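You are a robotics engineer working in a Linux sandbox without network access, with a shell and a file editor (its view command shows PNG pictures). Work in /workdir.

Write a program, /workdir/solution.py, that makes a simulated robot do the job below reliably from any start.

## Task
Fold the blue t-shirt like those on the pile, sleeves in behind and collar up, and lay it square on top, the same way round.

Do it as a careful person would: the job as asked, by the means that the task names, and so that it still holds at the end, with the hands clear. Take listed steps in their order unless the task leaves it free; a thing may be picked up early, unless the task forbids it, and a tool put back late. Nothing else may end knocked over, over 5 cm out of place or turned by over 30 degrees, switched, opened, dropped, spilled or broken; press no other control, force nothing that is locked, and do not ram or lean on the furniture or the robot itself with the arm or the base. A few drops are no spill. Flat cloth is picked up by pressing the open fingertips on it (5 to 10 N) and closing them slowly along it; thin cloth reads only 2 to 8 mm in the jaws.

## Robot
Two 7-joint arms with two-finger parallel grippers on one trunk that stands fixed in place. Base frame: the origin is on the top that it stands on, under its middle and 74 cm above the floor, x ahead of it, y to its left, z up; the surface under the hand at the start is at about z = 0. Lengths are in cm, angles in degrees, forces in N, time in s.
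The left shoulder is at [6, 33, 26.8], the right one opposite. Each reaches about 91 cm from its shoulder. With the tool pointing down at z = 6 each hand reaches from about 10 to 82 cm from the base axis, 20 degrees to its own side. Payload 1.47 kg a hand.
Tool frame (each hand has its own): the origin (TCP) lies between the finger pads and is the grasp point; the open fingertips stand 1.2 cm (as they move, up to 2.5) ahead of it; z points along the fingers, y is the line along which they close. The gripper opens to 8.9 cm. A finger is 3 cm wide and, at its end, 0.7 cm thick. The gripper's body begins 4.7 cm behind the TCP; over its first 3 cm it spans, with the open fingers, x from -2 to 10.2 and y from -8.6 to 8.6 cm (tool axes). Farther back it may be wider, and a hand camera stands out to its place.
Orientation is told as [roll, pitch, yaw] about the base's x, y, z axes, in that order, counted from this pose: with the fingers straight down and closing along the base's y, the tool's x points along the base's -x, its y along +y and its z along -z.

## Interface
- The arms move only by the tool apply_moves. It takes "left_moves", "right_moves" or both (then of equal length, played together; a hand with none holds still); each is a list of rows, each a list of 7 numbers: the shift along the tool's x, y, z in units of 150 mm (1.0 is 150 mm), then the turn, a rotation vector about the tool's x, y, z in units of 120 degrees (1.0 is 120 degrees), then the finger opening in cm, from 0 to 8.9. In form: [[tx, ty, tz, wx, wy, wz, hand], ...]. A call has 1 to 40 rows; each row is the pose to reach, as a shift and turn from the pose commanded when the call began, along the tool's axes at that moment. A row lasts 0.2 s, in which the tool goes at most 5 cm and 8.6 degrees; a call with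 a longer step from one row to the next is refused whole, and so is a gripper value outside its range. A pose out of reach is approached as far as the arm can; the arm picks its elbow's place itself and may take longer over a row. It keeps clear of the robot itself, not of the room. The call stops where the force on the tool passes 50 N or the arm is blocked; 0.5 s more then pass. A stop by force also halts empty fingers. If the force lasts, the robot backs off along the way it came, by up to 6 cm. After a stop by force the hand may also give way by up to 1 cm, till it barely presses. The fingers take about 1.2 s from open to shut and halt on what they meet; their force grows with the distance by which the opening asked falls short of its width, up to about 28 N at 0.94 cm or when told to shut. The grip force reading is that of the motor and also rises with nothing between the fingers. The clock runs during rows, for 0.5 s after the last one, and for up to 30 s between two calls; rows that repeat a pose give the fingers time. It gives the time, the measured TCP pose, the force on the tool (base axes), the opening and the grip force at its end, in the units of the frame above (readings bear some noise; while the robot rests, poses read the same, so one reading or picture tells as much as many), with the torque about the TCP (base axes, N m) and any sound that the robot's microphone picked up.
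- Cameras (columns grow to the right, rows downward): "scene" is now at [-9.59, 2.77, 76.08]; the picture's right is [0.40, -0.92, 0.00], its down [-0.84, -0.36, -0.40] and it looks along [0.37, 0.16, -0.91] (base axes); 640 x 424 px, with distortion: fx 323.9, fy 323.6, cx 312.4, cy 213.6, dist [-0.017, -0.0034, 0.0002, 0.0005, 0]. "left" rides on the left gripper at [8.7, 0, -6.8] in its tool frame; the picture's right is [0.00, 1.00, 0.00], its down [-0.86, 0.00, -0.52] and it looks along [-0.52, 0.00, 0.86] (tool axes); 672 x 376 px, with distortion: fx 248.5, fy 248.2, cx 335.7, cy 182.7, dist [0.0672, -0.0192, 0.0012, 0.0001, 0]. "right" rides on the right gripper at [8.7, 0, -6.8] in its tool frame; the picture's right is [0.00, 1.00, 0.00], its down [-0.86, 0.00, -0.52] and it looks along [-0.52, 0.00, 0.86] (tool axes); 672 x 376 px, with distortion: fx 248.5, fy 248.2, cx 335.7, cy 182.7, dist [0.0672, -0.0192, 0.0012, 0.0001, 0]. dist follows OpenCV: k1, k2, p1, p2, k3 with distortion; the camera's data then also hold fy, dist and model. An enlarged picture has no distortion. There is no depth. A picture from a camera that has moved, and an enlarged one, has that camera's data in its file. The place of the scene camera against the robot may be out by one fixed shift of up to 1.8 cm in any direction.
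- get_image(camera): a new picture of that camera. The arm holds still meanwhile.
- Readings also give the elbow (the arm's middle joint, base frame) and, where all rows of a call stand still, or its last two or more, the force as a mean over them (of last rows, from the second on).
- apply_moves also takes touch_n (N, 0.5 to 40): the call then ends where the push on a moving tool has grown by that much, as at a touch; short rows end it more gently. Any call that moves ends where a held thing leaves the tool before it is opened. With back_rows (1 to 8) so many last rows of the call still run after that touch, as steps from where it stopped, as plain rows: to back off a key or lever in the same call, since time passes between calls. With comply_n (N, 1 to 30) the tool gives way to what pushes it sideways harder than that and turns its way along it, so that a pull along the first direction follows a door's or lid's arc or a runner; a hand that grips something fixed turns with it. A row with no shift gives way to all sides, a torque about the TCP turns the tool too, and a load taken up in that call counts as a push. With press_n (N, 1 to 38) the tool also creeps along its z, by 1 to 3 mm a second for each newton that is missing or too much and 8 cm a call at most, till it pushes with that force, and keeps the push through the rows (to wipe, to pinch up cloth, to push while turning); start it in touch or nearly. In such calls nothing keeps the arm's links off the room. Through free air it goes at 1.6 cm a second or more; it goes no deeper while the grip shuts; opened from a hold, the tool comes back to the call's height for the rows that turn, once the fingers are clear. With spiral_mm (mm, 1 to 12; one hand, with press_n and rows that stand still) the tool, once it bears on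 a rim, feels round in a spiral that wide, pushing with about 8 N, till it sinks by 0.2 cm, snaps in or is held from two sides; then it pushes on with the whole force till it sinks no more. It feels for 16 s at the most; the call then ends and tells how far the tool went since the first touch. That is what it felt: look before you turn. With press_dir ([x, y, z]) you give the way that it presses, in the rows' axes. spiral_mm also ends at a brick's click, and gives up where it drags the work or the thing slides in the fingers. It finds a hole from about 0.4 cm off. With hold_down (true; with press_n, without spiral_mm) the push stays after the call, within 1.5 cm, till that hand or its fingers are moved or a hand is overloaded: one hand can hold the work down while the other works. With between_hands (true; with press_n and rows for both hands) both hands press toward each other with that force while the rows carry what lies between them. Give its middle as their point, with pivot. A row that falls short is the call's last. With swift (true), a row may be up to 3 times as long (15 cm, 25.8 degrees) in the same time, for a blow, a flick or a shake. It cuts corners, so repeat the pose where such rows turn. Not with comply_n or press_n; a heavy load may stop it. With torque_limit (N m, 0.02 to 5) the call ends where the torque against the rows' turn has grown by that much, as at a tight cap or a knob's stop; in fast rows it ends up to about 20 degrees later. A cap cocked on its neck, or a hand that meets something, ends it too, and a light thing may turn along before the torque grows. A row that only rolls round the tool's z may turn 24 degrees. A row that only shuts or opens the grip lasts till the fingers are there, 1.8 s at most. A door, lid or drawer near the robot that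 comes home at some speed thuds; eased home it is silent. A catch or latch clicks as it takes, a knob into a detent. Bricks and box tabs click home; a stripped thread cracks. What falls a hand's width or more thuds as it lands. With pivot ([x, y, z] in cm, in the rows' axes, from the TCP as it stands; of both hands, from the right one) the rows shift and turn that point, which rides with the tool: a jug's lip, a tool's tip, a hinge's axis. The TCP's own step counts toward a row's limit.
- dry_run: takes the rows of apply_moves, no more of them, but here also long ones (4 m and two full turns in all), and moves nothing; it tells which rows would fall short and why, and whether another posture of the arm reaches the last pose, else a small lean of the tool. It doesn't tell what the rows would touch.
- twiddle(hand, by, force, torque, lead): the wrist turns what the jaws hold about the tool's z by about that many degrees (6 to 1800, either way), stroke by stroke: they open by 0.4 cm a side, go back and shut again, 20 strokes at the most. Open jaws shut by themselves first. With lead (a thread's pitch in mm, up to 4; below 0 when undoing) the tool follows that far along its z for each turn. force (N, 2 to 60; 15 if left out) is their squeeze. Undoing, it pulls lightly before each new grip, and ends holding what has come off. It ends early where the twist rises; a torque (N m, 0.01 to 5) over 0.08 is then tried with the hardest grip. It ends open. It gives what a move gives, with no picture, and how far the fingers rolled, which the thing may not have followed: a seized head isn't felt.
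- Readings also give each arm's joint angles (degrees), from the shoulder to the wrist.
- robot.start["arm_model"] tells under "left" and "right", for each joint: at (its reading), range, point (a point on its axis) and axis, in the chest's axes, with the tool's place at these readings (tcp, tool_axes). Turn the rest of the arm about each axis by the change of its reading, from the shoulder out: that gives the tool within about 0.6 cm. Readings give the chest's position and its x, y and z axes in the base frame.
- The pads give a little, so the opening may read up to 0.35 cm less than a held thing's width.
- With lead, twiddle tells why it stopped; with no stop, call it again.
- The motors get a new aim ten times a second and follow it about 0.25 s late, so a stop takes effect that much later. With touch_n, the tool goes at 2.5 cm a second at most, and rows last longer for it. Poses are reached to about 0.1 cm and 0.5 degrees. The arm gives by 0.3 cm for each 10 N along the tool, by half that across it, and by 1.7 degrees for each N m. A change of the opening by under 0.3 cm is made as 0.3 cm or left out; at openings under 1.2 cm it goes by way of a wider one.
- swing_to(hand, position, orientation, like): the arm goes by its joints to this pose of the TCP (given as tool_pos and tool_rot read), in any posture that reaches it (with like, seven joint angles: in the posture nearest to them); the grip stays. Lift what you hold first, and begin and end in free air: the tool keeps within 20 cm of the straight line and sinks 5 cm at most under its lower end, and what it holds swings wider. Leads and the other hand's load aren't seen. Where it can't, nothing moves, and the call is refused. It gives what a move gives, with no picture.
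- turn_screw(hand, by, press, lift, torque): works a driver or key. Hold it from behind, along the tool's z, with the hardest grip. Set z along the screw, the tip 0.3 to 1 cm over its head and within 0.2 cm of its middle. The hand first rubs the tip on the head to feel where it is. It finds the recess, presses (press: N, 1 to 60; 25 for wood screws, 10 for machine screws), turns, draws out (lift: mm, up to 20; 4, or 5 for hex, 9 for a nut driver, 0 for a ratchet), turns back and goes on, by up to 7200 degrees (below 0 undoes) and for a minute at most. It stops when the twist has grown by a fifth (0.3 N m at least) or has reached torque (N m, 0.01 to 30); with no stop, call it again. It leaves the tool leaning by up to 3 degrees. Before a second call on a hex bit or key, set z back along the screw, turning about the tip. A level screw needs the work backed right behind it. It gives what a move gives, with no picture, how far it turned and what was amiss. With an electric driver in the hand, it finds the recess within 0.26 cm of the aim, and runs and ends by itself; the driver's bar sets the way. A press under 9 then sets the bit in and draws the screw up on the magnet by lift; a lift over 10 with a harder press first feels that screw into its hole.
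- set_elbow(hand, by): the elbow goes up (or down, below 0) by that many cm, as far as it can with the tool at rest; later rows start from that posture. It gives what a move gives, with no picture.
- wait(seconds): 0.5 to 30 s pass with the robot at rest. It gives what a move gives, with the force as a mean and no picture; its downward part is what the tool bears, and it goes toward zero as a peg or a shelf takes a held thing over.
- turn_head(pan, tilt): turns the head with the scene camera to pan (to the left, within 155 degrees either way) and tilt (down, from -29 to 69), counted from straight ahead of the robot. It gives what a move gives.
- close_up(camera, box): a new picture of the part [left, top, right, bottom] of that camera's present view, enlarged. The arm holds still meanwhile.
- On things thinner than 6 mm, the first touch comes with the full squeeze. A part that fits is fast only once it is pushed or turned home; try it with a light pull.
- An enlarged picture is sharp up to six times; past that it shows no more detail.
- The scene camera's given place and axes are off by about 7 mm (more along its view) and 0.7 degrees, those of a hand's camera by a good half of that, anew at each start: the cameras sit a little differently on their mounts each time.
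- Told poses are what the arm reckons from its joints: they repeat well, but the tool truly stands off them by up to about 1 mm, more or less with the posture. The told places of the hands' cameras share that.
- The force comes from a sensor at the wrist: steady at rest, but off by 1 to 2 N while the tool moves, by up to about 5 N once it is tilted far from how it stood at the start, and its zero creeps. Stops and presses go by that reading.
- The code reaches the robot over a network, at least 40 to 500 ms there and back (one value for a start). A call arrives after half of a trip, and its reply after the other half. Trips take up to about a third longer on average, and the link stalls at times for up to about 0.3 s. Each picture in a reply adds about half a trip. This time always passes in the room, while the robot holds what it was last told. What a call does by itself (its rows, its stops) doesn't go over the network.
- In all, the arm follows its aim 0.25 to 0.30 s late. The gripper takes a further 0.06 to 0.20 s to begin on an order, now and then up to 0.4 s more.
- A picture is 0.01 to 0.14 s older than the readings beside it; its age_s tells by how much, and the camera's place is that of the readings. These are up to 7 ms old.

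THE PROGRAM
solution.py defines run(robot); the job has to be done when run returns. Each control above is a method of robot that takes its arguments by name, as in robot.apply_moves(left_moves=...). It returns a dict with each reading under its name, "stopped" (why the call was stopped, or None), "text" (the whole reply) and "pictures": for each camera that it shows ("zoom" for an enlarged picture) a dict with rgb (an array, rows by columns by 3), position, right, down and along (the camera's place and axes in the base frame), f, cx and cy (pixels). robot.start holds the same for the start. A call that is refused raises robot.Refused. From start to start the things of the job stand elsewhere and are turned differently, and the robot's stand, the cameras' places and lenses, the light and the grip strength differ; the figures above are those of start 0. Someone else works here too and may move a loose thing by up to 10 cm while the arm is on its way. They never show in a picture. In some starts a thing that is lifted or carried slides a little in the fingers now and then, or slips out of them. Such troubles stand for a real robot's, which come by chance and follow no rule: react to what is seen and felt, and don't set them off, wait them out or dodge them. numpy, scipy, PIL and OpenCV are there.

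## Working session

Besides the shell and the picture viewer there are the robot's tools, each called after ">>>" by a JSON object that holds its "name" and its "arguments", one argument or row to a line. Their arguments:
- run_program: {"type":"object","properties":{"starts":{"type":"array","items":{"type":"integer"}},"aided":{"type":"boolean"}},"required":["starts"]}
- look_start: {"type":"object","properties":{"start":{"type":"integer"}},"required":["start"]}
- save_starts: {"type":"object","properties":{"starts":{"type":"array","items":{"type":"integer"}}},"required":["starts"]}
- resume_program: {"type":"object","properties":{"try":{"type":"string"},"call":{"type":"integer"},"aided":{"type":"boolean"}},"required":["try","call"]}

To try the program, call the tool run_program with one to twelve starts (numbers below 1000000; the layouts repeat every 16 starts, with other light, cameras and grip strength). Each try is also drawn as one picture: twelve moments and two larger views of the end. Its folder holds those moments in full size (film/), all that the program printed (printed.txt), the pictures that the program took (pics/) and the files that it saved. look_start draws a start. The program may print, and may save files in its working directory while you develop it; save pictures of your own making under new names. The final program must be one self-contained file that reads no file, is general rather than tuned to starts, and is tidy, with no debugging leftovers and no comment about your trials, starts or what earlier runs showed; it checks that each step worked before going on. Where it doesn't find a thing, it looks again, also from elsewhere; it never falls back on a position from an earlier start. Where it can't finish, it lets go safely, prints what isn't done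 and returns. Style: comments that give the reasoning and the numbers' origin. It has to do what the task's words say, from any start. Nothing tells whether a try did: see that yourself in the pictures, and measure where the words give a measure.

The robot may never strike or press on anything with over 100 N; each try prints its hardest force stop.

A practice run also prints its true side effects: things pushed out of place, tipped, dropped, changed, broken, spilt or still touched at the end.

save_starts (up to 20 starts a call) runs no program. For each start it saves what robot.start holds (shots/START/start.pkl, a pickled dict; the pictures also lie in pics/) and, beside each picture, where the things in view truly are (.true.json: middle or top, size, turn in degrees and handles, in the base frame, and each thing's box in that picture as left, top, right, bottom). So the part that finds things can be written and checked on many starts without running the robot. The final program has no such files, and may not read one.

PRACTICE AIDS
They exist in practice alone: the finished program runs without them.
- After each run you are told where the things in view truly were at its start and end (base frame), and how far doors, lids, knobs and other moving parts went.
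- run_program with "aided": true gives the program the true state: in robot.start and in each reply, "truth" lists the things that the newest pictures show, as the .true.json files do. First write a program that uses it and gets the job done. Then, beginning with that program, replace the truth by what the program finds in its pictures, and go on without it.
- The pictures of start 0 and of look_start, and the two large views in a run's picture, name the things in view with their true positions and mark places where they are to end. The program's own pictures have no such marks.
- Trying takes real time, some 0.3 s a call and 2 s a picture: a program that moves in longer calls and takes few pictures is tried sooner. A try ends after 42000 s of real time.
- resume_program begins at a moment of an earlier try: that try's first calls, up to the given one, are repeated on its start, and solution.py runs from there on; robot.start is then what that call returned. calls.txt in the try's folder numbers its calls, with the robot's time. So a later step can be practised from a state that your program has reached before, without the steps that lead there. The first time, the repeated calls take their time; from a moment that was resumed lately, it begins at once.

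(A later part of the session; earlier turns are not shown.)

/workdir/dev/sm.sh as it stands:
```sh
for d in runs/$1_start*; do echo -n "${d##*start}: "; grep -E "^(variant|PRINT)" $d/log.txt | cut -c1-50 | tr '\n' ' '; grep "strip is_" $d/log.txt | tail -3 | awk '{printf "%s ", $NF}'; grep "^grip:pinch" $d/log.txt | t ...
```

```bash
cd /workdir; sh dev/sm.sh 028; rm -f /tmp/m.png; python3 dev/em.py 028; python3 dev/hl.py 028
```

```text
84: variant {'FAR_INSET': 4.5, 'TAUT': 1.5} 35.9 36.4 36.2  w0.59 w0.78 shake_out:6.0 lay_chest:3.4 fold_sides:8.8
85: variant {'FAR_INSET': 5.5, 'TAUT': 1.6} 35.6 35.9 35.4  w0.67 w0.61 shake_out:6.4 lay_chest:4.0 fold_sides:8.5
86: variant {'FAR_INSET': 3.8, 'TAUT': 1.3} 36.0 36.6 36.9  w0.68 w0.51 shake_out:6.2 lay_chest:3.8 fold_sides:8.6
87: variant {'FAR_INSET': 4.8, 'TAUT': 2.3} 36.6 36.6 35.5  w0.72 w0.47 shake_out:5.9 lay_chest:3.8 fold_sides:8.4
88: variant {'FAR_INSET': 4.5, 'TAUT': 1.5} 36.6 36.9 36.3  w0.59 w0.59 shake_out:6.6 lay_chest:3.5 fold_sides:8.0
89: variant {'FAR_INSET': 5.5, 'TAUT': 1.6} 34.3 35.0 34.2  w0.73 w0.57 shake_out:6.4 lay_chest:3.5 fold_sides:8.3
90: variant {'FAR_INSET': 3.8, 'TAUT': 1.3} 35.8 36.4 36.5  w0.59 w0.64 shake_out:6.0 lay_chest:3.6 fold_sides:7.5
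91: variant {'FAR_INSET': 4.8, 'TAUT': 2.3} 36.9 37.0 35.9  w0.72 w0.60 shake_out:6.0 lay_chest:3.1 fold_sides:7.6
92: variant {'FAR_INSET': 4.5, 'TAUT': 1.5} 35.8 36.4 36.2  w0.68 w0.76 shake_out:5.9 lay_chest:3.3 fold_sides:7.9
93: variant {'FAR_INSET': 5.5, 'TAUT': 1.6} 36.3 36.7 36.3  w0.72 w0.61 shake_out:6.1 lay_chest:3.5 fold_sides:9.1
94: variant {'FAR_INSET': 3.8, 'TAUT': 1.3} 35.5 36.5 37.3  w0.70 w0.67 shake_out:6.7 lay_chest:3.1 fold_sides:9.6
95: variant {'FAR_INSET': 4.8, 'TAUT': 2.3} PRINT Trouble: the near pinch missed the hem. PRINT Trouble: dev cap. PRINT Trouble: dev cap. PRINT Not done: ['the shirt is not folded and not  34.3 37.0 34.8  w0.59 w0.40 shake_out:6.2 lay_chest:4.3 lay_chest:4.9
      left n/m/f | right n/m/f | far l/m/r | neck l/r
bare [ 14.1  13.8  13.7 -13.7 -13.5 -13.2  17.5  17.7  17.5 -17.5 -17.4]
84 [ 13.8  12.9  12.9 -13.7 -13.6 -13.8  17.6  17.3  17.5 -17.7 -17.2] cam [0.4 0.5] aim [ 0.4  0.1 -0.4]
85 [ 13.1  12.7  12.5 -13.5 -13.5 -13.5  18.4  18.1  17.8 -16.6 -16.4] cam [-0.2  0.3] aim [0.5 0.1 0.0]
86 [ 13.5  13.6  13.5 -14.7 -13.9 -14.1  19.2  18.9  18.9 -18.8 -17.7] cam [0.2 0.2] aim [ 0.4 -0.1  0.8]
87 [ 14.4  14.6  13.5 -14.3 -13.8 -13.7  18.8  18.3  18.6 -18.8 -18.2] cam [ 0.1 -0.1] aim [0.3 0.1 0.6]
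88 [ 13.4  13.6  13.7 -13.8 -13.3 -13.4  18.8  18.2  18.3 -18.3 -17.7] cam [-0.4  0.5] aim [-0.1  0.1  0.6]
89 [ 15.1  14.8  13.9 -14.1 -13.9 -13.8  18.5  17.9  18.2 -17.4 -17.4] cam [-0.2  0.5] aim [ 0.6 -0.0  0.2]
90 [ 14.1  14.3  13.4 -14.4 -13.6 -13.5  17.6  17.6  18.1 -19.1 -17.9] cam [ 0.0 -0.3] aim [0.5 0.2 0.9]
91 [ 14.4  14.3  14.1 -15.1 -14.3 -13.8  17.8  18.1  18.6 -18.7 -18.3] cam [-0.1  0.0] aim [ 0.5 -0.0  1.5]
92 [ 13.4  13.2  12.9 -14.1 -13.9 -13.9  19.3  18.6  18.1 -17.2 -16.9] cam [ 0.0 -0.3] aim [ 0.6 -0.0  0.7]
93 [ 13.5  13.8  12.4 -14.3 -13.8 -13.9  18.3  18.5  18.1 -18.4 -18.5] cam [ 0.1 -0.5] aim [0.2 0.1 0.0]
94 [ 14.2  14.1  13.6 -14.2 -13.9 -14.2  18.7  18.7  18.7 -18.2 -17.9] cam [ 0.0 -0.5] aim [ 0.6 -0.0 -0.1]
mean [ 13.9  13.8  13.3 -14.2 -13.8 -13.8  18.5  18.2  18.3 -18.1 -17.7] 
sd   [0.6 0.6 0.5 0.4 0.3 0.2 0.6 0.5 0.4 0.8 0.6]
84 hang hem z [9.3 9.8] neck z 61.6 | out hem [29.2 31.0] head 26.0 (err  1.0) | drag [0.9 2.9] | neck 18.0 cam 18.9  cam0  1.0 L [35.9 36.4 36.2] corner u [10.3 10.1]
85 hang hem z [ 8.9 10.6] neck z 61.0 | out hem [30.6 32.0] head 26.4 (err -2.9) | drag [0.6 0.2] | neck 18.7 cam 19.4  cam0  0.8 L [35.6 35.9 35.6] corner u [11.3 13.1]
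86 hang hem z [9.7 9.6] neck z 62.0 | out hem [28.0 30.4] head 25.2 (err  1.8) | drag [1.4 1.1] | neck 17.4 cam 17.9  cam0  0.6 L [36.0 36.6 36.9] corner u [ 9.2 11.9]
87 hang hem z [9.8 7.9] neck z 64.2 | out hem [30.4 28.0] head 24.9 (err  0.8) | drag [1.2 1.5] | neck 17.3 cam 17.4  cam0  0.4 L [36.6 36.6 35.6] corner u [11.9  9.2]
88 hang hem z [9.3 9.3] neck z 62.1 | out hem [27.9 32.0] head 24.9 (err  1.6) | drag [1.1 1.1] | neck 17.3 cam 17.5  cam0  0.4 L [36.6 37.2 36.3] corner u [ 9.5 13.6]
89 hang hem z [10.9  8.9] neck z 61.3 | out hem [30.2 31.2] head 27.0 (err -2.8) | drag [0.8 1.1] | neck 19.6 cam 20.0  cam0  0.3 L [34.5 35.0 34.3] corner u [ 9.8 10.5]
90 hang hem z [10.0  9.2] neck z 61.4 | out hem [29.4 27.7] head 25.7 (err  0.3) | drag [0.3 1.2] | neck 17.6 cam 18.6  cam0  0.7 L [35.8 36.4 36.3] corner u [11.5  8.9]
91 hang hem z [9.9 8.9] neck z 60.3 | out hem [31.6 27.1] head 26.3 (err -0.3) | drag [0.7 0.2] | neck 18.5 cam 19.2  cam0  0.6 L [36.9 37.0 35.9] corner u [12.4  8.4]
92 hang hem z [8.5 9.7] neck z 63.4 | out hem [29.7 31.4] head 25.2 (err -0.4) | drag [0.9 0.4] | neck 17.5 cam 18.1  cam0  0.8 L [35.8 36.4 36.2] corner u [11.3 13.5]
93 hang hem z [10.2  9.3] neck z 63.5 | out hem [30.7 30.3] head 26.1 (err  0.7) | drag [0.5 1.4] | neck 18.2 cam 18.8  cam0  0.8 L [36.3 36.7 36.3] corner u [12.0 10.7]
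94 hang hem z [8.2 8.9] neck z 61.9 | out hem [26.6 28.4] head 24.6 (err -1.8) | drag [0.3 0.3] | neck 16.6 cam 17.5  cam0  0.8 L [35.8 36.8 37.2] corner u [ 9.7 11.5]
95 hang hem z [8.9 5.2] neck z 64.9 | out hem [30.7 24.9] head 22.6 (err  0.4) | drag [1.4 0.7] | neck 15.2 cam 14.9  cam0 -0.2 L [34.1 36.9 34.3] corner u [14.1  9.0]
L, hem-neck, drag, corner u, head err, corner-hem, hang z, neck z
 [36.1  7.2  0.9 11.0 -0.1  4.1  9.2 62.3] [0.6 0.2 0.4 0.8 1.5 0.9 0.8 1.3]
[1.0, -0.03, -0.04, -0.02, 0.53, -0.21, 0.19, -0.14]
```

View /tmp/m.png

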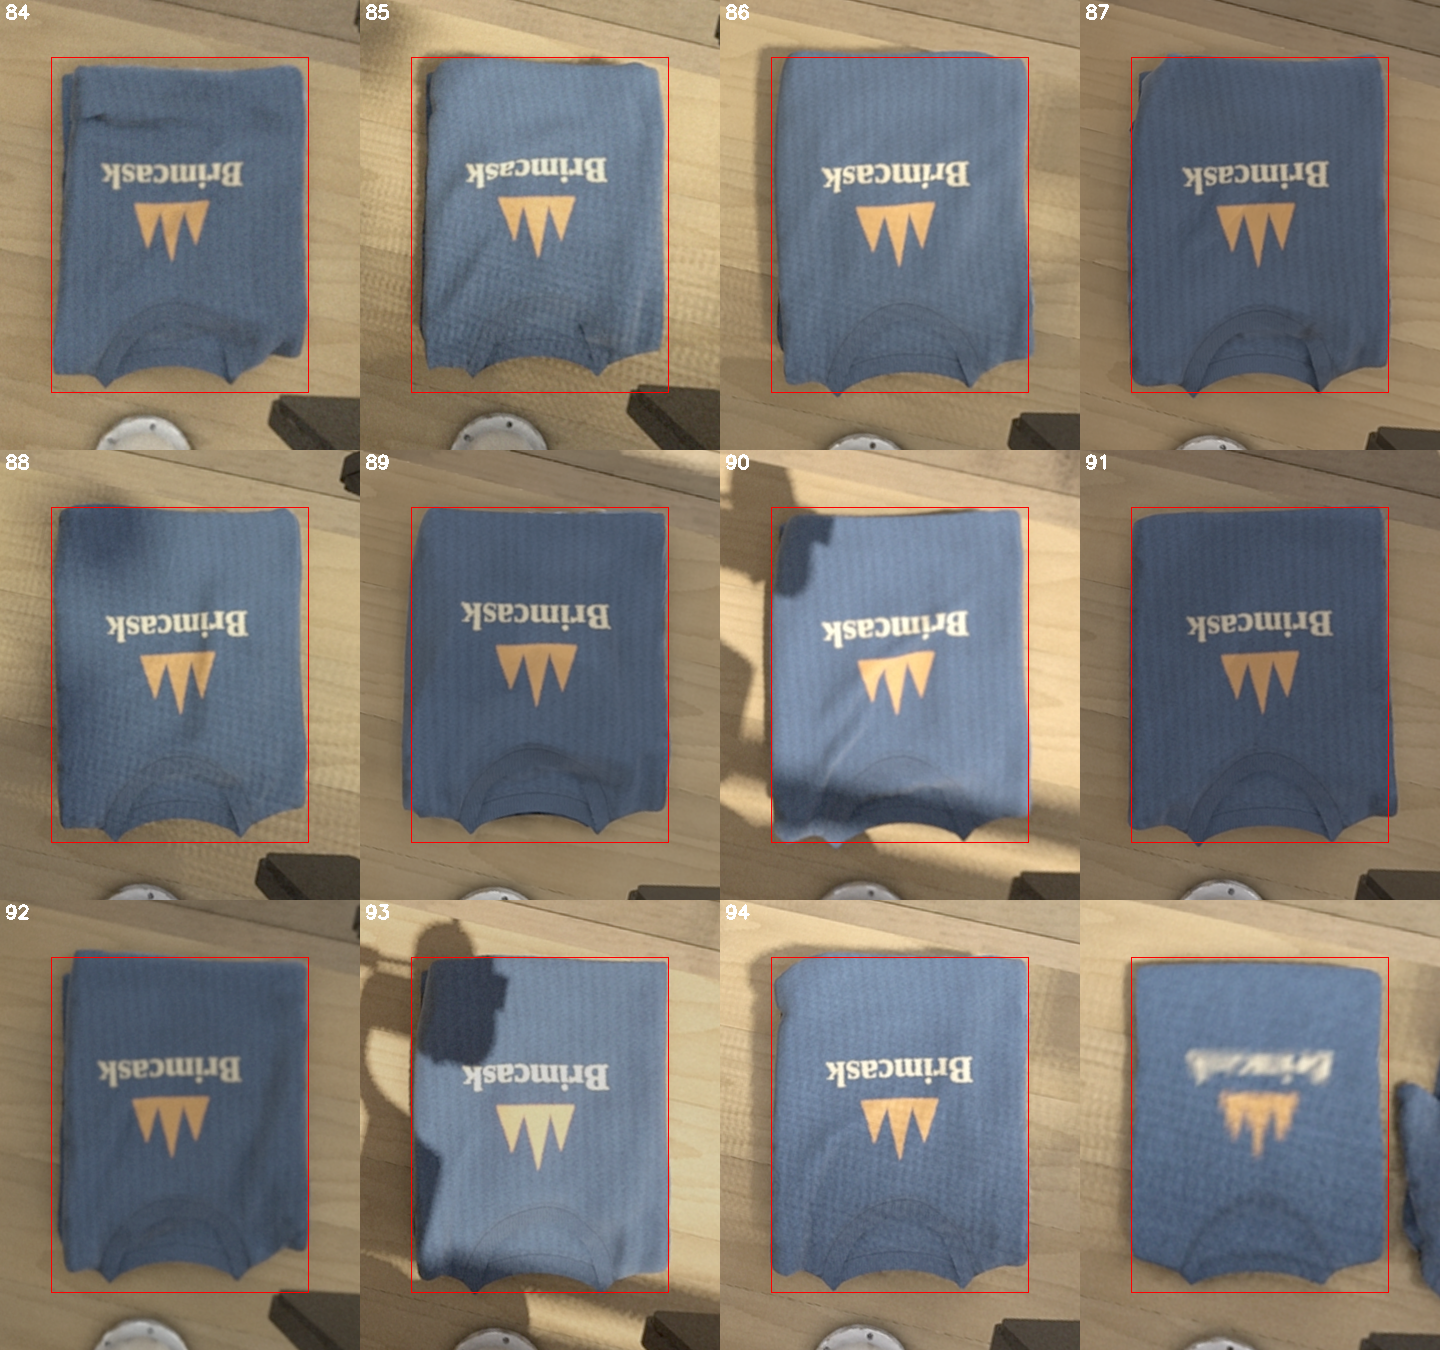

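```bash
cd /workdir; wc -l dev/final.py; sed -n 1,420p dev/final.py
```

```text
883 dev/final.py
"""Fold the blue t-shirt, sleeves behind and collar up, and lay it square on the pile.

The cloth keeps no crease, so a packet that is folded first and carried afterwards falls
open. Each fold is therefore made by hanging the shirt from two pinches and laying it down
along a path that turns back on itself, and the last folds are made on the pile itself:

1. Shake out: the shirt is lifted by its far corners and laid down with the shoulders flat.
2. Half fold: it is lifted by the shoulders and laid down with the lower half under the chest.
3. The right arm cannot reach the pile, so the left hand slides the pile next to the shirt.
4. Side folds: the shirt is lifted along its right fold line and laid on the pile so that
   both sides, with the sleeves, end up underneath.
5. The left hand slides the pile back to where it stood.

Before each step the robot looks and does whatever is due next, so a step that went wrong, or
that somebody undid, is simply done again.

Lengths are in cm, angles in degrees. A "frame" is (x, y, heading). In the frame of a shirt or
of the pile, u runs from the collar toward the hem and v to the left of that. The shirt's frame
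starts between its neck points, the pile's frame at its middle.
"""
import cv2
import numpy as np
from scipy import ndimage, optimize
from scipy.spatial.transform import Rotation

# ------------------------------------------------------------------ the robot

HANDS = ('left', 'right')
SIDE = {'left': 1.0, 'right': -1.0}
SHOULDER = {'left': np.array([6.0, 33.0]), 'right': np.array([6.0, -33.0])}
SHOULDER_Z = 26.8
WRIST_BACK, WRIST_ASIDE = 25.0, 7.6         # the wrist's centre from the TCP, by the arm model
TIP = 2.4                                   # shut fingertips stand this far ahead of the TCP
OPEN = 8.9
DOWN = np.diag([-1.0, 1.0, -1.0])           # tool axes at orientation [0, 0, 0]
OUTWARD = {'left': 270.0, 'right': 90.0}    # yaws with the cameras outside, looking inward
ACROSS = 180.0                              # yaw with the jaws closing along y, wrist in mid-range

# ------------------------------------------------------------------ the things

# The shirt's top edge, (u, v): shoulder, neck point, back of the neck, and the same again.
TOP_EDGE = [(5.0, -19), (1.7, -9.2), (0, -7.3), (1.5, -5), (2.2, 0), (1.5, 5), (0, 7.3), (1.7, 9.2), (5.0, 19)]
SHIRT_LENGTH = 65.8         # neck points to hem, less the 1.5 that the bend of a fold takes up
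PILE_SIZE = np.array([35.0, 27.5])          # as the camera sees it
PILE_HALF = np.array([18.6, 14.3])          # as the fingers feel it
PILE_TOP = 3.9              # two shirts of 2 cm
FOLD = PILE_HALF[1]         # the side folds lie this far from the shirt's middle
HEM_U = 6.8                 # where the hem has to end under the chest for a packet 36.3 long

# The half-folded shirt lies where both hands reach its right fold line, and the pile is
# brought just clear of its left sleeve. Turned by 10 degrees, the pile's near end leaves the
# right wrist room to pass the left upper arm.
SHIRT_Y = -9.0
NECK_X = (16.0, 20.5)       # nearer is too close to the right arm's foot, farther is off the table
WORK = np.array([37.5, 35.5, 10.0])

# ------------------------------------------------------------------ the side folds
# From the pinches, 35 cm of cloth hang down to the shirt's left edge: 26.5 for the top of the
# packet and 8.5 for the flap. Heights are above the pile, places are its v.
CARRY_HEIGHT = 39.0         # the edge swings clear and only the sleeve brushes the pile
TURN_HEIGHT = 28.0          # the flap is down and the left fold line just touches
TURN_V = 16.0               # a little past the pile's edge, since the cloth trails the hands
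SLANT = 7.0                 # sideways travel while sinking, so that the flap lies down inward
SKEW = 2.3                  # the doubled far end is stiffer and trails more: its hand goes farther
TAUT = 1.0                  # a stretch between the hands keeps the half fold from gaping
FAR_INSET = 5.5             # from the half fold to the far pinch; nearer, the fold sags and flares
HANG_X, HANG_Z = 19.5, 66.0


class Trouble(Exception):
    """A step did not work out."""


# ------------------------------------------------------------------ plane geometry

def unit(degrees):
    return np.array([np.cos(np.radians(degrees)), np.sin(np.radians(degrees))])


def bearing(vector):
    return float(np.degrees(np.arctan2(vector[1], vector[0])))


def wrap(degrees, period=360.0):
    return (degrees + period / 2) % period - period / 2


def place(points, frame):
    """Points (u, v) of a frame, in the base frame."""
    points = np.asarray(points, float)
    return np.asarray(frame[:2]) + points[..., :1] * unit(frame[2]) + points[..., 1:] * unit(frame[2] + 90)


def local(points, frame):
    """Points of the base frame as (u, v) of a frame."""
    offset = np.asarray(points, float) - np.asarray(frame[:2])
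    return np.stack([offset @ unit(frame[2]), offset @ unit(frame[2] + 90)], -1)


def polyline(corners):
    """Points 1 cm apart along a line through the corners."""
    corners = np.asarray(corners, float)
    run_up = np.r_[0, np.cumsum(np.linalg.norm(np.diff(corners, axis=0), axis=1))]
    stations = np.linspace(0, run_up[-1], int(run_up[-1]) + 1)
    return np.stack([np.interp(stations, run_up, corners[:, i]) for i in (0, 1)], -1)


def shifts(reach, spacing):
    """A square grid of shifts round zero."""
    steps = np.arange(-reach, reach + spacing / 2, spacing)
    return np.stack(np.meshgrid(steps, steps), -1).reshape(-1, 2)


# ------------------------------------------------------------------ seeing
# Pictures are redrawn on a map of the table, and all measuring is done on masks of that map.

PX = 4.0                                    # map cells per cm
MAP_X, MAP_Y = (-12.0, 72.0), (-62.0, 110.0)
GRID = np.stack(np.meshgrid(np.arange(*MAP_X, 1 / PX), np.arange(*MAP_Y, 1 / PX), indexing='ij'), -1)


def top_view(pic, z):
    """The picture redrawn on the map, as if everything in it lay at height z."""
    rays = np.dstack([GRID, np.full(GRID.shape[:2], z)]) - np.asarray(pic['position'])
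    depth = rays @ np.asarray(pic['along'])
    x, y = (rays @ np.asarray(pic[axis]) / np.maximum(depth, 1e-3) for axis in ('right', 'down'))
    r2 = x * x + y * y
    k1, k2, p1, p2, k3 = pic.get('dist', np.zeros(5))
    gain = 1 + r2 * (k1 + r2 * (k2 + r2 * k3))
    column = pic['f'] * (x * gain + 2 * p1 * x * y + p2 * (r2 + 2 * x * x)) + pic['cx']
    row = pic.get('fy', pic['f']) * (y * gain + p1 * (r2 + 2 * y * y) + 2 * p2 * x * y) + pic['cy']
    ahead = (depth > 1) & (r2 < 2.8)        # far outside the picture the lens formula folds back
    return cv2.remap(pic['rgb'], np.where(ahead, column, -9).astype('f4'), np.where(ahead, row, -9).astype('f4'),
                     cv2.INTER_LINEAR)


def blue_in(pic, z):
    """Mask of the blue cloth. Blue against red is the same in sun and shade, and judging it
    against the wood cancels the camera's colour cast: grey things read about 0.2 above the
    wood, the cloth about 0.45."""
    colour = cv2.GaussianBlur(top_view(pic, z).astype('f4'), (0, 0), 0.8)
    blueness = (colour[..., 2] - colour[..., 0]) / (colour[..., 2] + colour[..., 0] + 20)
    wood = blueness[blueness < -0.12]
    if not wood.size:
        raise Trouble('a camera does not see the table')
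    return blueness > max(np.median(wood) + 0.32, 0.01)


def disc(radius):
    cells = 2 * int(round(radius * PX)) + 1
    return cv2.getStructuringElement(cv2.MORPH_ELLIPSE, (cells, cells))


def shrunk(mask, by):
    return cv2.erode(mask.astype('u1'), disc(by)) > 0


def grown(mask, by):
    return cv2.dilate(mask.astype('u1'), disc(by)) > 0


def patches(mask, neck=0.25):
    """Filled patches of at least 150 cm2, the largest first, parted where they are joined by
    no more than twice `neck`."""
    labels, _ = ndimage.label(shrunk(mask, neck))
    cores = [labels == i for i, size in enumerate(np.bincount(labels.ravel())) if i and size > 150 * PX ** 2]
    return sorted((ndimage.binary_fill_holes(grown(core, 2.5 * neck) & mask) for core in cores), key=np.sum, reverse=True)


def rim_of(mask):
    return GRID[mask & ~ndimage.binary_erosion(mask)]


def depth_in(mask):
    """A function that tells how far points lie inside the mask's rim (below 0 outside)."""
    field = ndimage.distance_transform_edt(mask) - ndimage.distance_transform_edt(~mask)
    field = (field - 0.5 * np.sign(field)) / PX

    def depth(points):
        cells = (np.asarray(points, float) - GRID[0, 0]) * PX
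        values = ndimage.map_coordinates(field, cells.reshape(-1, 2).T, order=1, mode='nearest')
        return values.reshape(cells.shape[:-1])
    return depth


def strip(mask, frame, v):
    """The u of all the mask's points along the line at v."""
    points = local(GRID[mask], frame)
    u = points[np.abs(points[:, 1] - v) < 1.0, 0]
    if not u.size:
        raise Trouble('the cloth is not where it should be')
    return u


def fit_outline(mask, outline, inner, headings, origins=None):
    """Lays a known outline on the mask's rim, with the point `inner` on the cloth.
    Gives the frame and the mean miss."""
    depth = depth_in(mask)

    def miss(frame, at=np.zeros((1, 2))):
        off_rim = np.minimum(np.abs(depth(at[:, None] + place(outline, frame))), 2.5).mean(-1)
        return off_rim + 2.0 * (depth(at + place(inner, frame)) < 1)

    rim, guesses = rim_of(mask)[::3], []
    for heading in headings:
        at = rim - place(outline[len(outline) // 2], (0, 0, heading)) if origins is None else origins
        guesses.append(np.r_[at[miss((0, 0, heading), at).argmin()], heading])
    guess = min(guesses, key=lambda frame: miss(frame)[0])
    simplex = guess + np.vstack([np.zeros(3), np.diag([0.7, 0.7, 2.0])])
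    best = optimize.minimize(lambda frame: miss(frame)[0], guess, method='Nelder-Mead',
                             options={'initial_simplex': simplex, 'xatol': 0.03, 'fatol': 0.002})
    return best.x, float(best.fun)


def find_collar(shirt):
    """The shirt's frame, if its collar and shoulders lie flat toward the robot; else None.
    A flat top edge fits to a map cell or so; a tucked one misses by twice that."""
    frame, miss = fit_outline(shirt, polyline(TOP_EDGE), (8, 0), range(-30, 31, 5))
    return frame if miss < 0.45 else None


def box_around(mask):
    """The smallest rectangle round a patch: its frame, heading away from the robot, and size."""
    rim = rim_of(mask)
    heading = wrap(cv2.minAreaRect(rim.astype('f4'))[2], 90)
    points = local(rim, (0, 0, heading))
    middle = place((points.max(0) + points.min(0)) / 2, (0, 0, heading))
    return np.r_[middle, heading], np.ptp(points, axis=0) + 1 / PX


def has_half_size(shirt):
    """Whether it is as large as a half-folded shirt, rumpled or not: no more than 2.5 longer than
    the pile's shirts, and 45 wide plus what the sleeves add."""
    length, width = box_around(shirt)[1]
    return 25 < length < 2 * PILE_HALF[0] + 2.5 and 42 < width < 64


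def is_in_place(collar):
    """Whether a half-folded shirt lies where the side folds can start."""
    return abs(collar[2]) < 8 and abs(collar[1] - SHIRT_Y) < 3.5 and NECK_X[0] - 1 < collar[0] < NECK_X[1] + 2


def is_tucked(shirt, collar):
    """Whether it is too short. The side folds add 1 cm, and then it has to be within 2.5 of the pile."""
    return np.mean([strip(shirt, collar, v).max() for v in (-FOLD, 0, FOLD)]) < 2 * PILE_HALF[0] - 3.5


def print_middle(patch, blue, frame):
    """The middle (u, v) of the print on a shirt's chest; None if no print shows."""
    ink = GRID[shrunk(patch, 1.5) & ~blue]
    return local(ink, frame).mean(0) if len(ink) > 15 * PX ** 2 else None


def shift_of(patch, mask):
    """How far a patch has moved in a newer mask. Parts of its rim that an arm hides miss
    by the same capped amount at every shift, so they do not count."""
    tried = shifts(12, 1.0)
    miss = np.minimum(np.abs(depth_in(mask)(tried[:, None] + rim_of(patch)[::4])), 1.5).mean(-1)
    return np.linalg.norm(tried[miss.argmin()])


# ------------------------------------------------------------------ moving

def attitude(yaw, lean):
    """Tool axes: fingers down and turned by yaw, then their tips swung toward the level vector
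    `lean` by its length in degrees."""
    swing = Rotation.from_rotvec(np.radians([lean[1], -lean[0], 0.0]))
    return (swing * Rotation.from_euler('z', yaw, degrees=True)).as_matrix() @ DOWN


def easy_lean(hand, point):
    """The least lean that keeps the wrist where the arm is at ease. Far out or high up, the
    fingers point outward, so that the wrist stays some cm within the 65 that the arm spans.
    Close in they point inward, which keeps the elbow off the wall behind the robot."""
    out = np.asarray(point[:2], float) - SHOULDER[hand]
    radius, z = np.linalg.norm(out), point[2]
    sin, cos = np.sin(np.radians(np.arange(66))), np.cos(np.radians(np.arange(66)))
    span = np.hypot(radius - WRIST_BACK * sin - WRIST_ASIDE * cos,
                    z + WRIST_BACK * cos - WRIST_ASIDE * sin - SHOULDER_Z)
    outward = np.argmin(np.maximum(span, np.interp(z, [3, 60], [59, 62.5])))
    too_near = max(0.0, np.interp(z, [3, 15, 40, 55], [29, 34, 34, 26]) - radius)
    inward = min(32.0, 2.2 * too_near) if z < 56 else 0.0   # 2.2 degrees move the wrist by 1 cm
    return out / radius * (outward - inward)


def pose(hand, point, yaw, lean=None):
    """(place, axes) with the TCP at the point."""
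    point = np.asarray(point, float)
    return point, attitude(yaw, easy_lean(hand, point) if lean is None else lean)


def held(hand, point, yaw, lean=None):
    """(place, axes) with the shut fingertips, and so the cloth in them, at the point."""
    axes = pose(hand, np.add(point, (0, 0, TIP)), yaw, lean)[1]
    return np.asarray(point, float) - TIP * axes[:, 2], axes


def abreast(half_span):
    """Gives a maker of legs for two hands that hold the shirt side by side, with 0.6 of slack
    each to spare the grips."""
    def leg(x, z, y=SHIRT_Y, lean=None, **more):
        return {**{hand: held(hand, (x, y + (half_span - 0.6) * SIDE[hand], z), ACROSS, lean) for hand in HANDS}, **more}
    return leg


class Arms:
    """Moves through poses of the base frame, on top of the robot's relative rows."""

    def __init__(self, robot):
        self.robot = robot
        self.state = robot.start
        self.jaw = {hand: robot.start[hand + '_width'] for hand in HANDS}

    def call(self, control, **arguments):
        try:
            reply = getattr(self.robot, control)(**arguments)
        except self.robot.Refused as refusal:
            raise Trouble(f'{control} was refused: {refusal}') from None
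        if 'left_tool_pos' in reply:
            self.state = reply
        return reply

    def picture(self, camera):
        return self.call('get_image', camera=camera)['pictures'][camera]

    def at(self, hand):
        return np.array(self.state[hand + '_tool_pos'], float)

    def axes(self, hand):
        return Rotation.from_euler('xyz', self.state[hand + '_tool_rot'], degrees=True).as_matrix() @ DOWN

    def yaw(self, hand):
        """The hand's yaw, counted within the range that its wrist can turn through."""
        turn = self.axes(hand) @ DOWN.T
        middle = 195 - 35 * SIDE[hand]
        return middle + wrap(bearing((turn[0, 0] + turn[1, 1], turn[1, 0] - turn[0, 1])) - middle)

    def width(self, hand):
        return self.state[hand + '_width']

    def holds(self, hand):
        """Empty jaws shut to 0; one ply of cloth reads 0.2."""
        return self.jaw[hand] == 0 and self.width(hand) > 0.12

    def move(self, *legs, smooth=1, **options):
        """Goes through legs, each a dict of hand -> (place, axes, jaw), where what is None or
        left out stays as it is. A leg may also give its 'step' (cm a row) or its least number
        of 'rows'. With smooth, each row is the mean of so many, which rounds the corners and
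        keeps hanging cloth from swinging. Gives the reason if the move ended early."""
        hands = [hand for hand in HANDS if any(hand in leg for leg in legs)]
        now = {hand: (self.at(hand), self.axes(hand), self.jaw[hand]) for hand in hands}
        tracks = {hand: [now[hand]] * (smooth - 1) for hand in hands}
        for leg in legs:
            goal = {hand: [old if new is None else new for old, new in zip(now[hand], (*leg.get(hand, ()), *[None] * 3))]
                    for hand in hands}
            way = {hand: goal[hand][0] - now[hand][0] for hand in hands}
            spin = {hand: Rotation.from_matrix(goal[hand][1] @ now[hand][1].T).as_rotvec() for hand in hands}
            rows = int(np.ceil(max(leg.get('rows', 1),      # a row may go 5 cm and 8.6 degrees
                                   *(np.linalg.norm(way[hand]) / leg.get('step', 4.6) for hand in hands),
                                   *(np.degrees(np.linalg.norm(spin[hand])) / 8.0 for hand in hands))))
            for hand in hands:
                point, axes, jaw = now[hand]
                tracks[hand] += [(point + part * way[hand], Rotation.from_rotvec(part * spin[hand]).as_matrix() @ axes,
                                  jaw + part * (goal[hand][2] - jaw)) for part in np.arange(1, rows + 1) / rows]
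            now = goal
        for hand in hands:
            track = tracks[hand] + [now[hand]] * (smooth - 1)
            windows = (zip(*track[i:i + smooth]) for i in range(len(track) - smooth + 1))
            tracks[hand] = [(np.mean(points, axis=0), Rotation.from_matrix(axes).mean().as_matrix(), jaws[-1])
                            for points, axes, jaws in windows]
        return self.play(tracks, **options)

    def play(self, tracks, **options):
        for first in range(0, max(map(len, tracks.values())), 40):
            moves = {}
            for hand, track in tracks.items():
                origin, back = self.at(hand), self.axes(hand).T
                moves[hand + '_moves'] = [[*(back @ (point - origin) / 15).tolist(),
                                           *(Rotation.from_matrix(back @ axes).as_rotvec(degrees=True) / 120).tolist(),
                                           float(np.clip(jaw, 0, OPEN))] for point, axes, jaw in track[first:first + 40]]
            reply = self.call('apply_moves', **moves, **options)
            self.jaw.update({hand: moves[hand + '_moves'][-1][6] for hand in tracks})
            if reply['stopped'] or 'out of reach' in reply['text']:
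                return reply['stopped'] or 'out of reach'
        return None

    def go(self, *legs, **options):
        """A move that has to run to its end."""
        reason = self.move(*legs, **options)
        if reason:
            raise Trouble(f'a move ended early ({reason})')

    def travel(self, goals, jaw=None):
        """Goes to hand -> (place, yaw). The pose half way makes the wrist turn the way it can."""
        self.go({hand: (*pose(hand, (self.at(hand) + point) / 2, (self.yaw(hand) + yaw) / 2), jaw)
                 for hand, (point, yaw) in goals.items()},
                {hand: pose(hand, point, yaw) for hand, (point, yaw) in goals.items()})

    def swing(self, hand, point, yaw, lean=None):
        """Goes by the joints, into the posture with the elbow straight above the arm's line.
        Rows let the elbow drift, toward the wall or the other arm; this sets it right again."""
        point, axes = pose(hand, point, yaw, lean)
        out = bearing(point[:2] - SHOULDER[hand])
        roll = float(np.clip(SIDE[hand] * (yaw - 180 - out), -170, 170))
        reply = self.call('swing_to', hand=hand, position=point.tolist(), like=[-SIDE[hand] * out, -15, 0, 120, 0, 70, roll],
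                          orientation=Rotation.from_matrix(axes @ DOWN.T).as_euler('xyz', degrees=True).tolist())
        if np.linalg.norm(self.at(hand) - point) > 2:
            raise Trouble(f'the {hand} arm did not get through ({reply["stopped"]})')

    @staticmethod
    def perch(hand):
        """Where a hand is out of the way and its camera sees its half of the table."""
        return np.array([42, 27 * SIDE[hand], 36]), OUTWARD[hand]

    def park(self, hands=HANDS):
        away = [hand for hand in hands if np.linalg.norm(self.at(hand) - self.perch(hand)[0]) > 1 or self.jaw[hand] < 8]
        if away:
            self.travel({hand: self.perch(hand) for hand in away}, OPEN)
        for hand in away:
            if abs(self.state[hand + '_joint angles'][2]) > 12:     # the elbow has drifted
```

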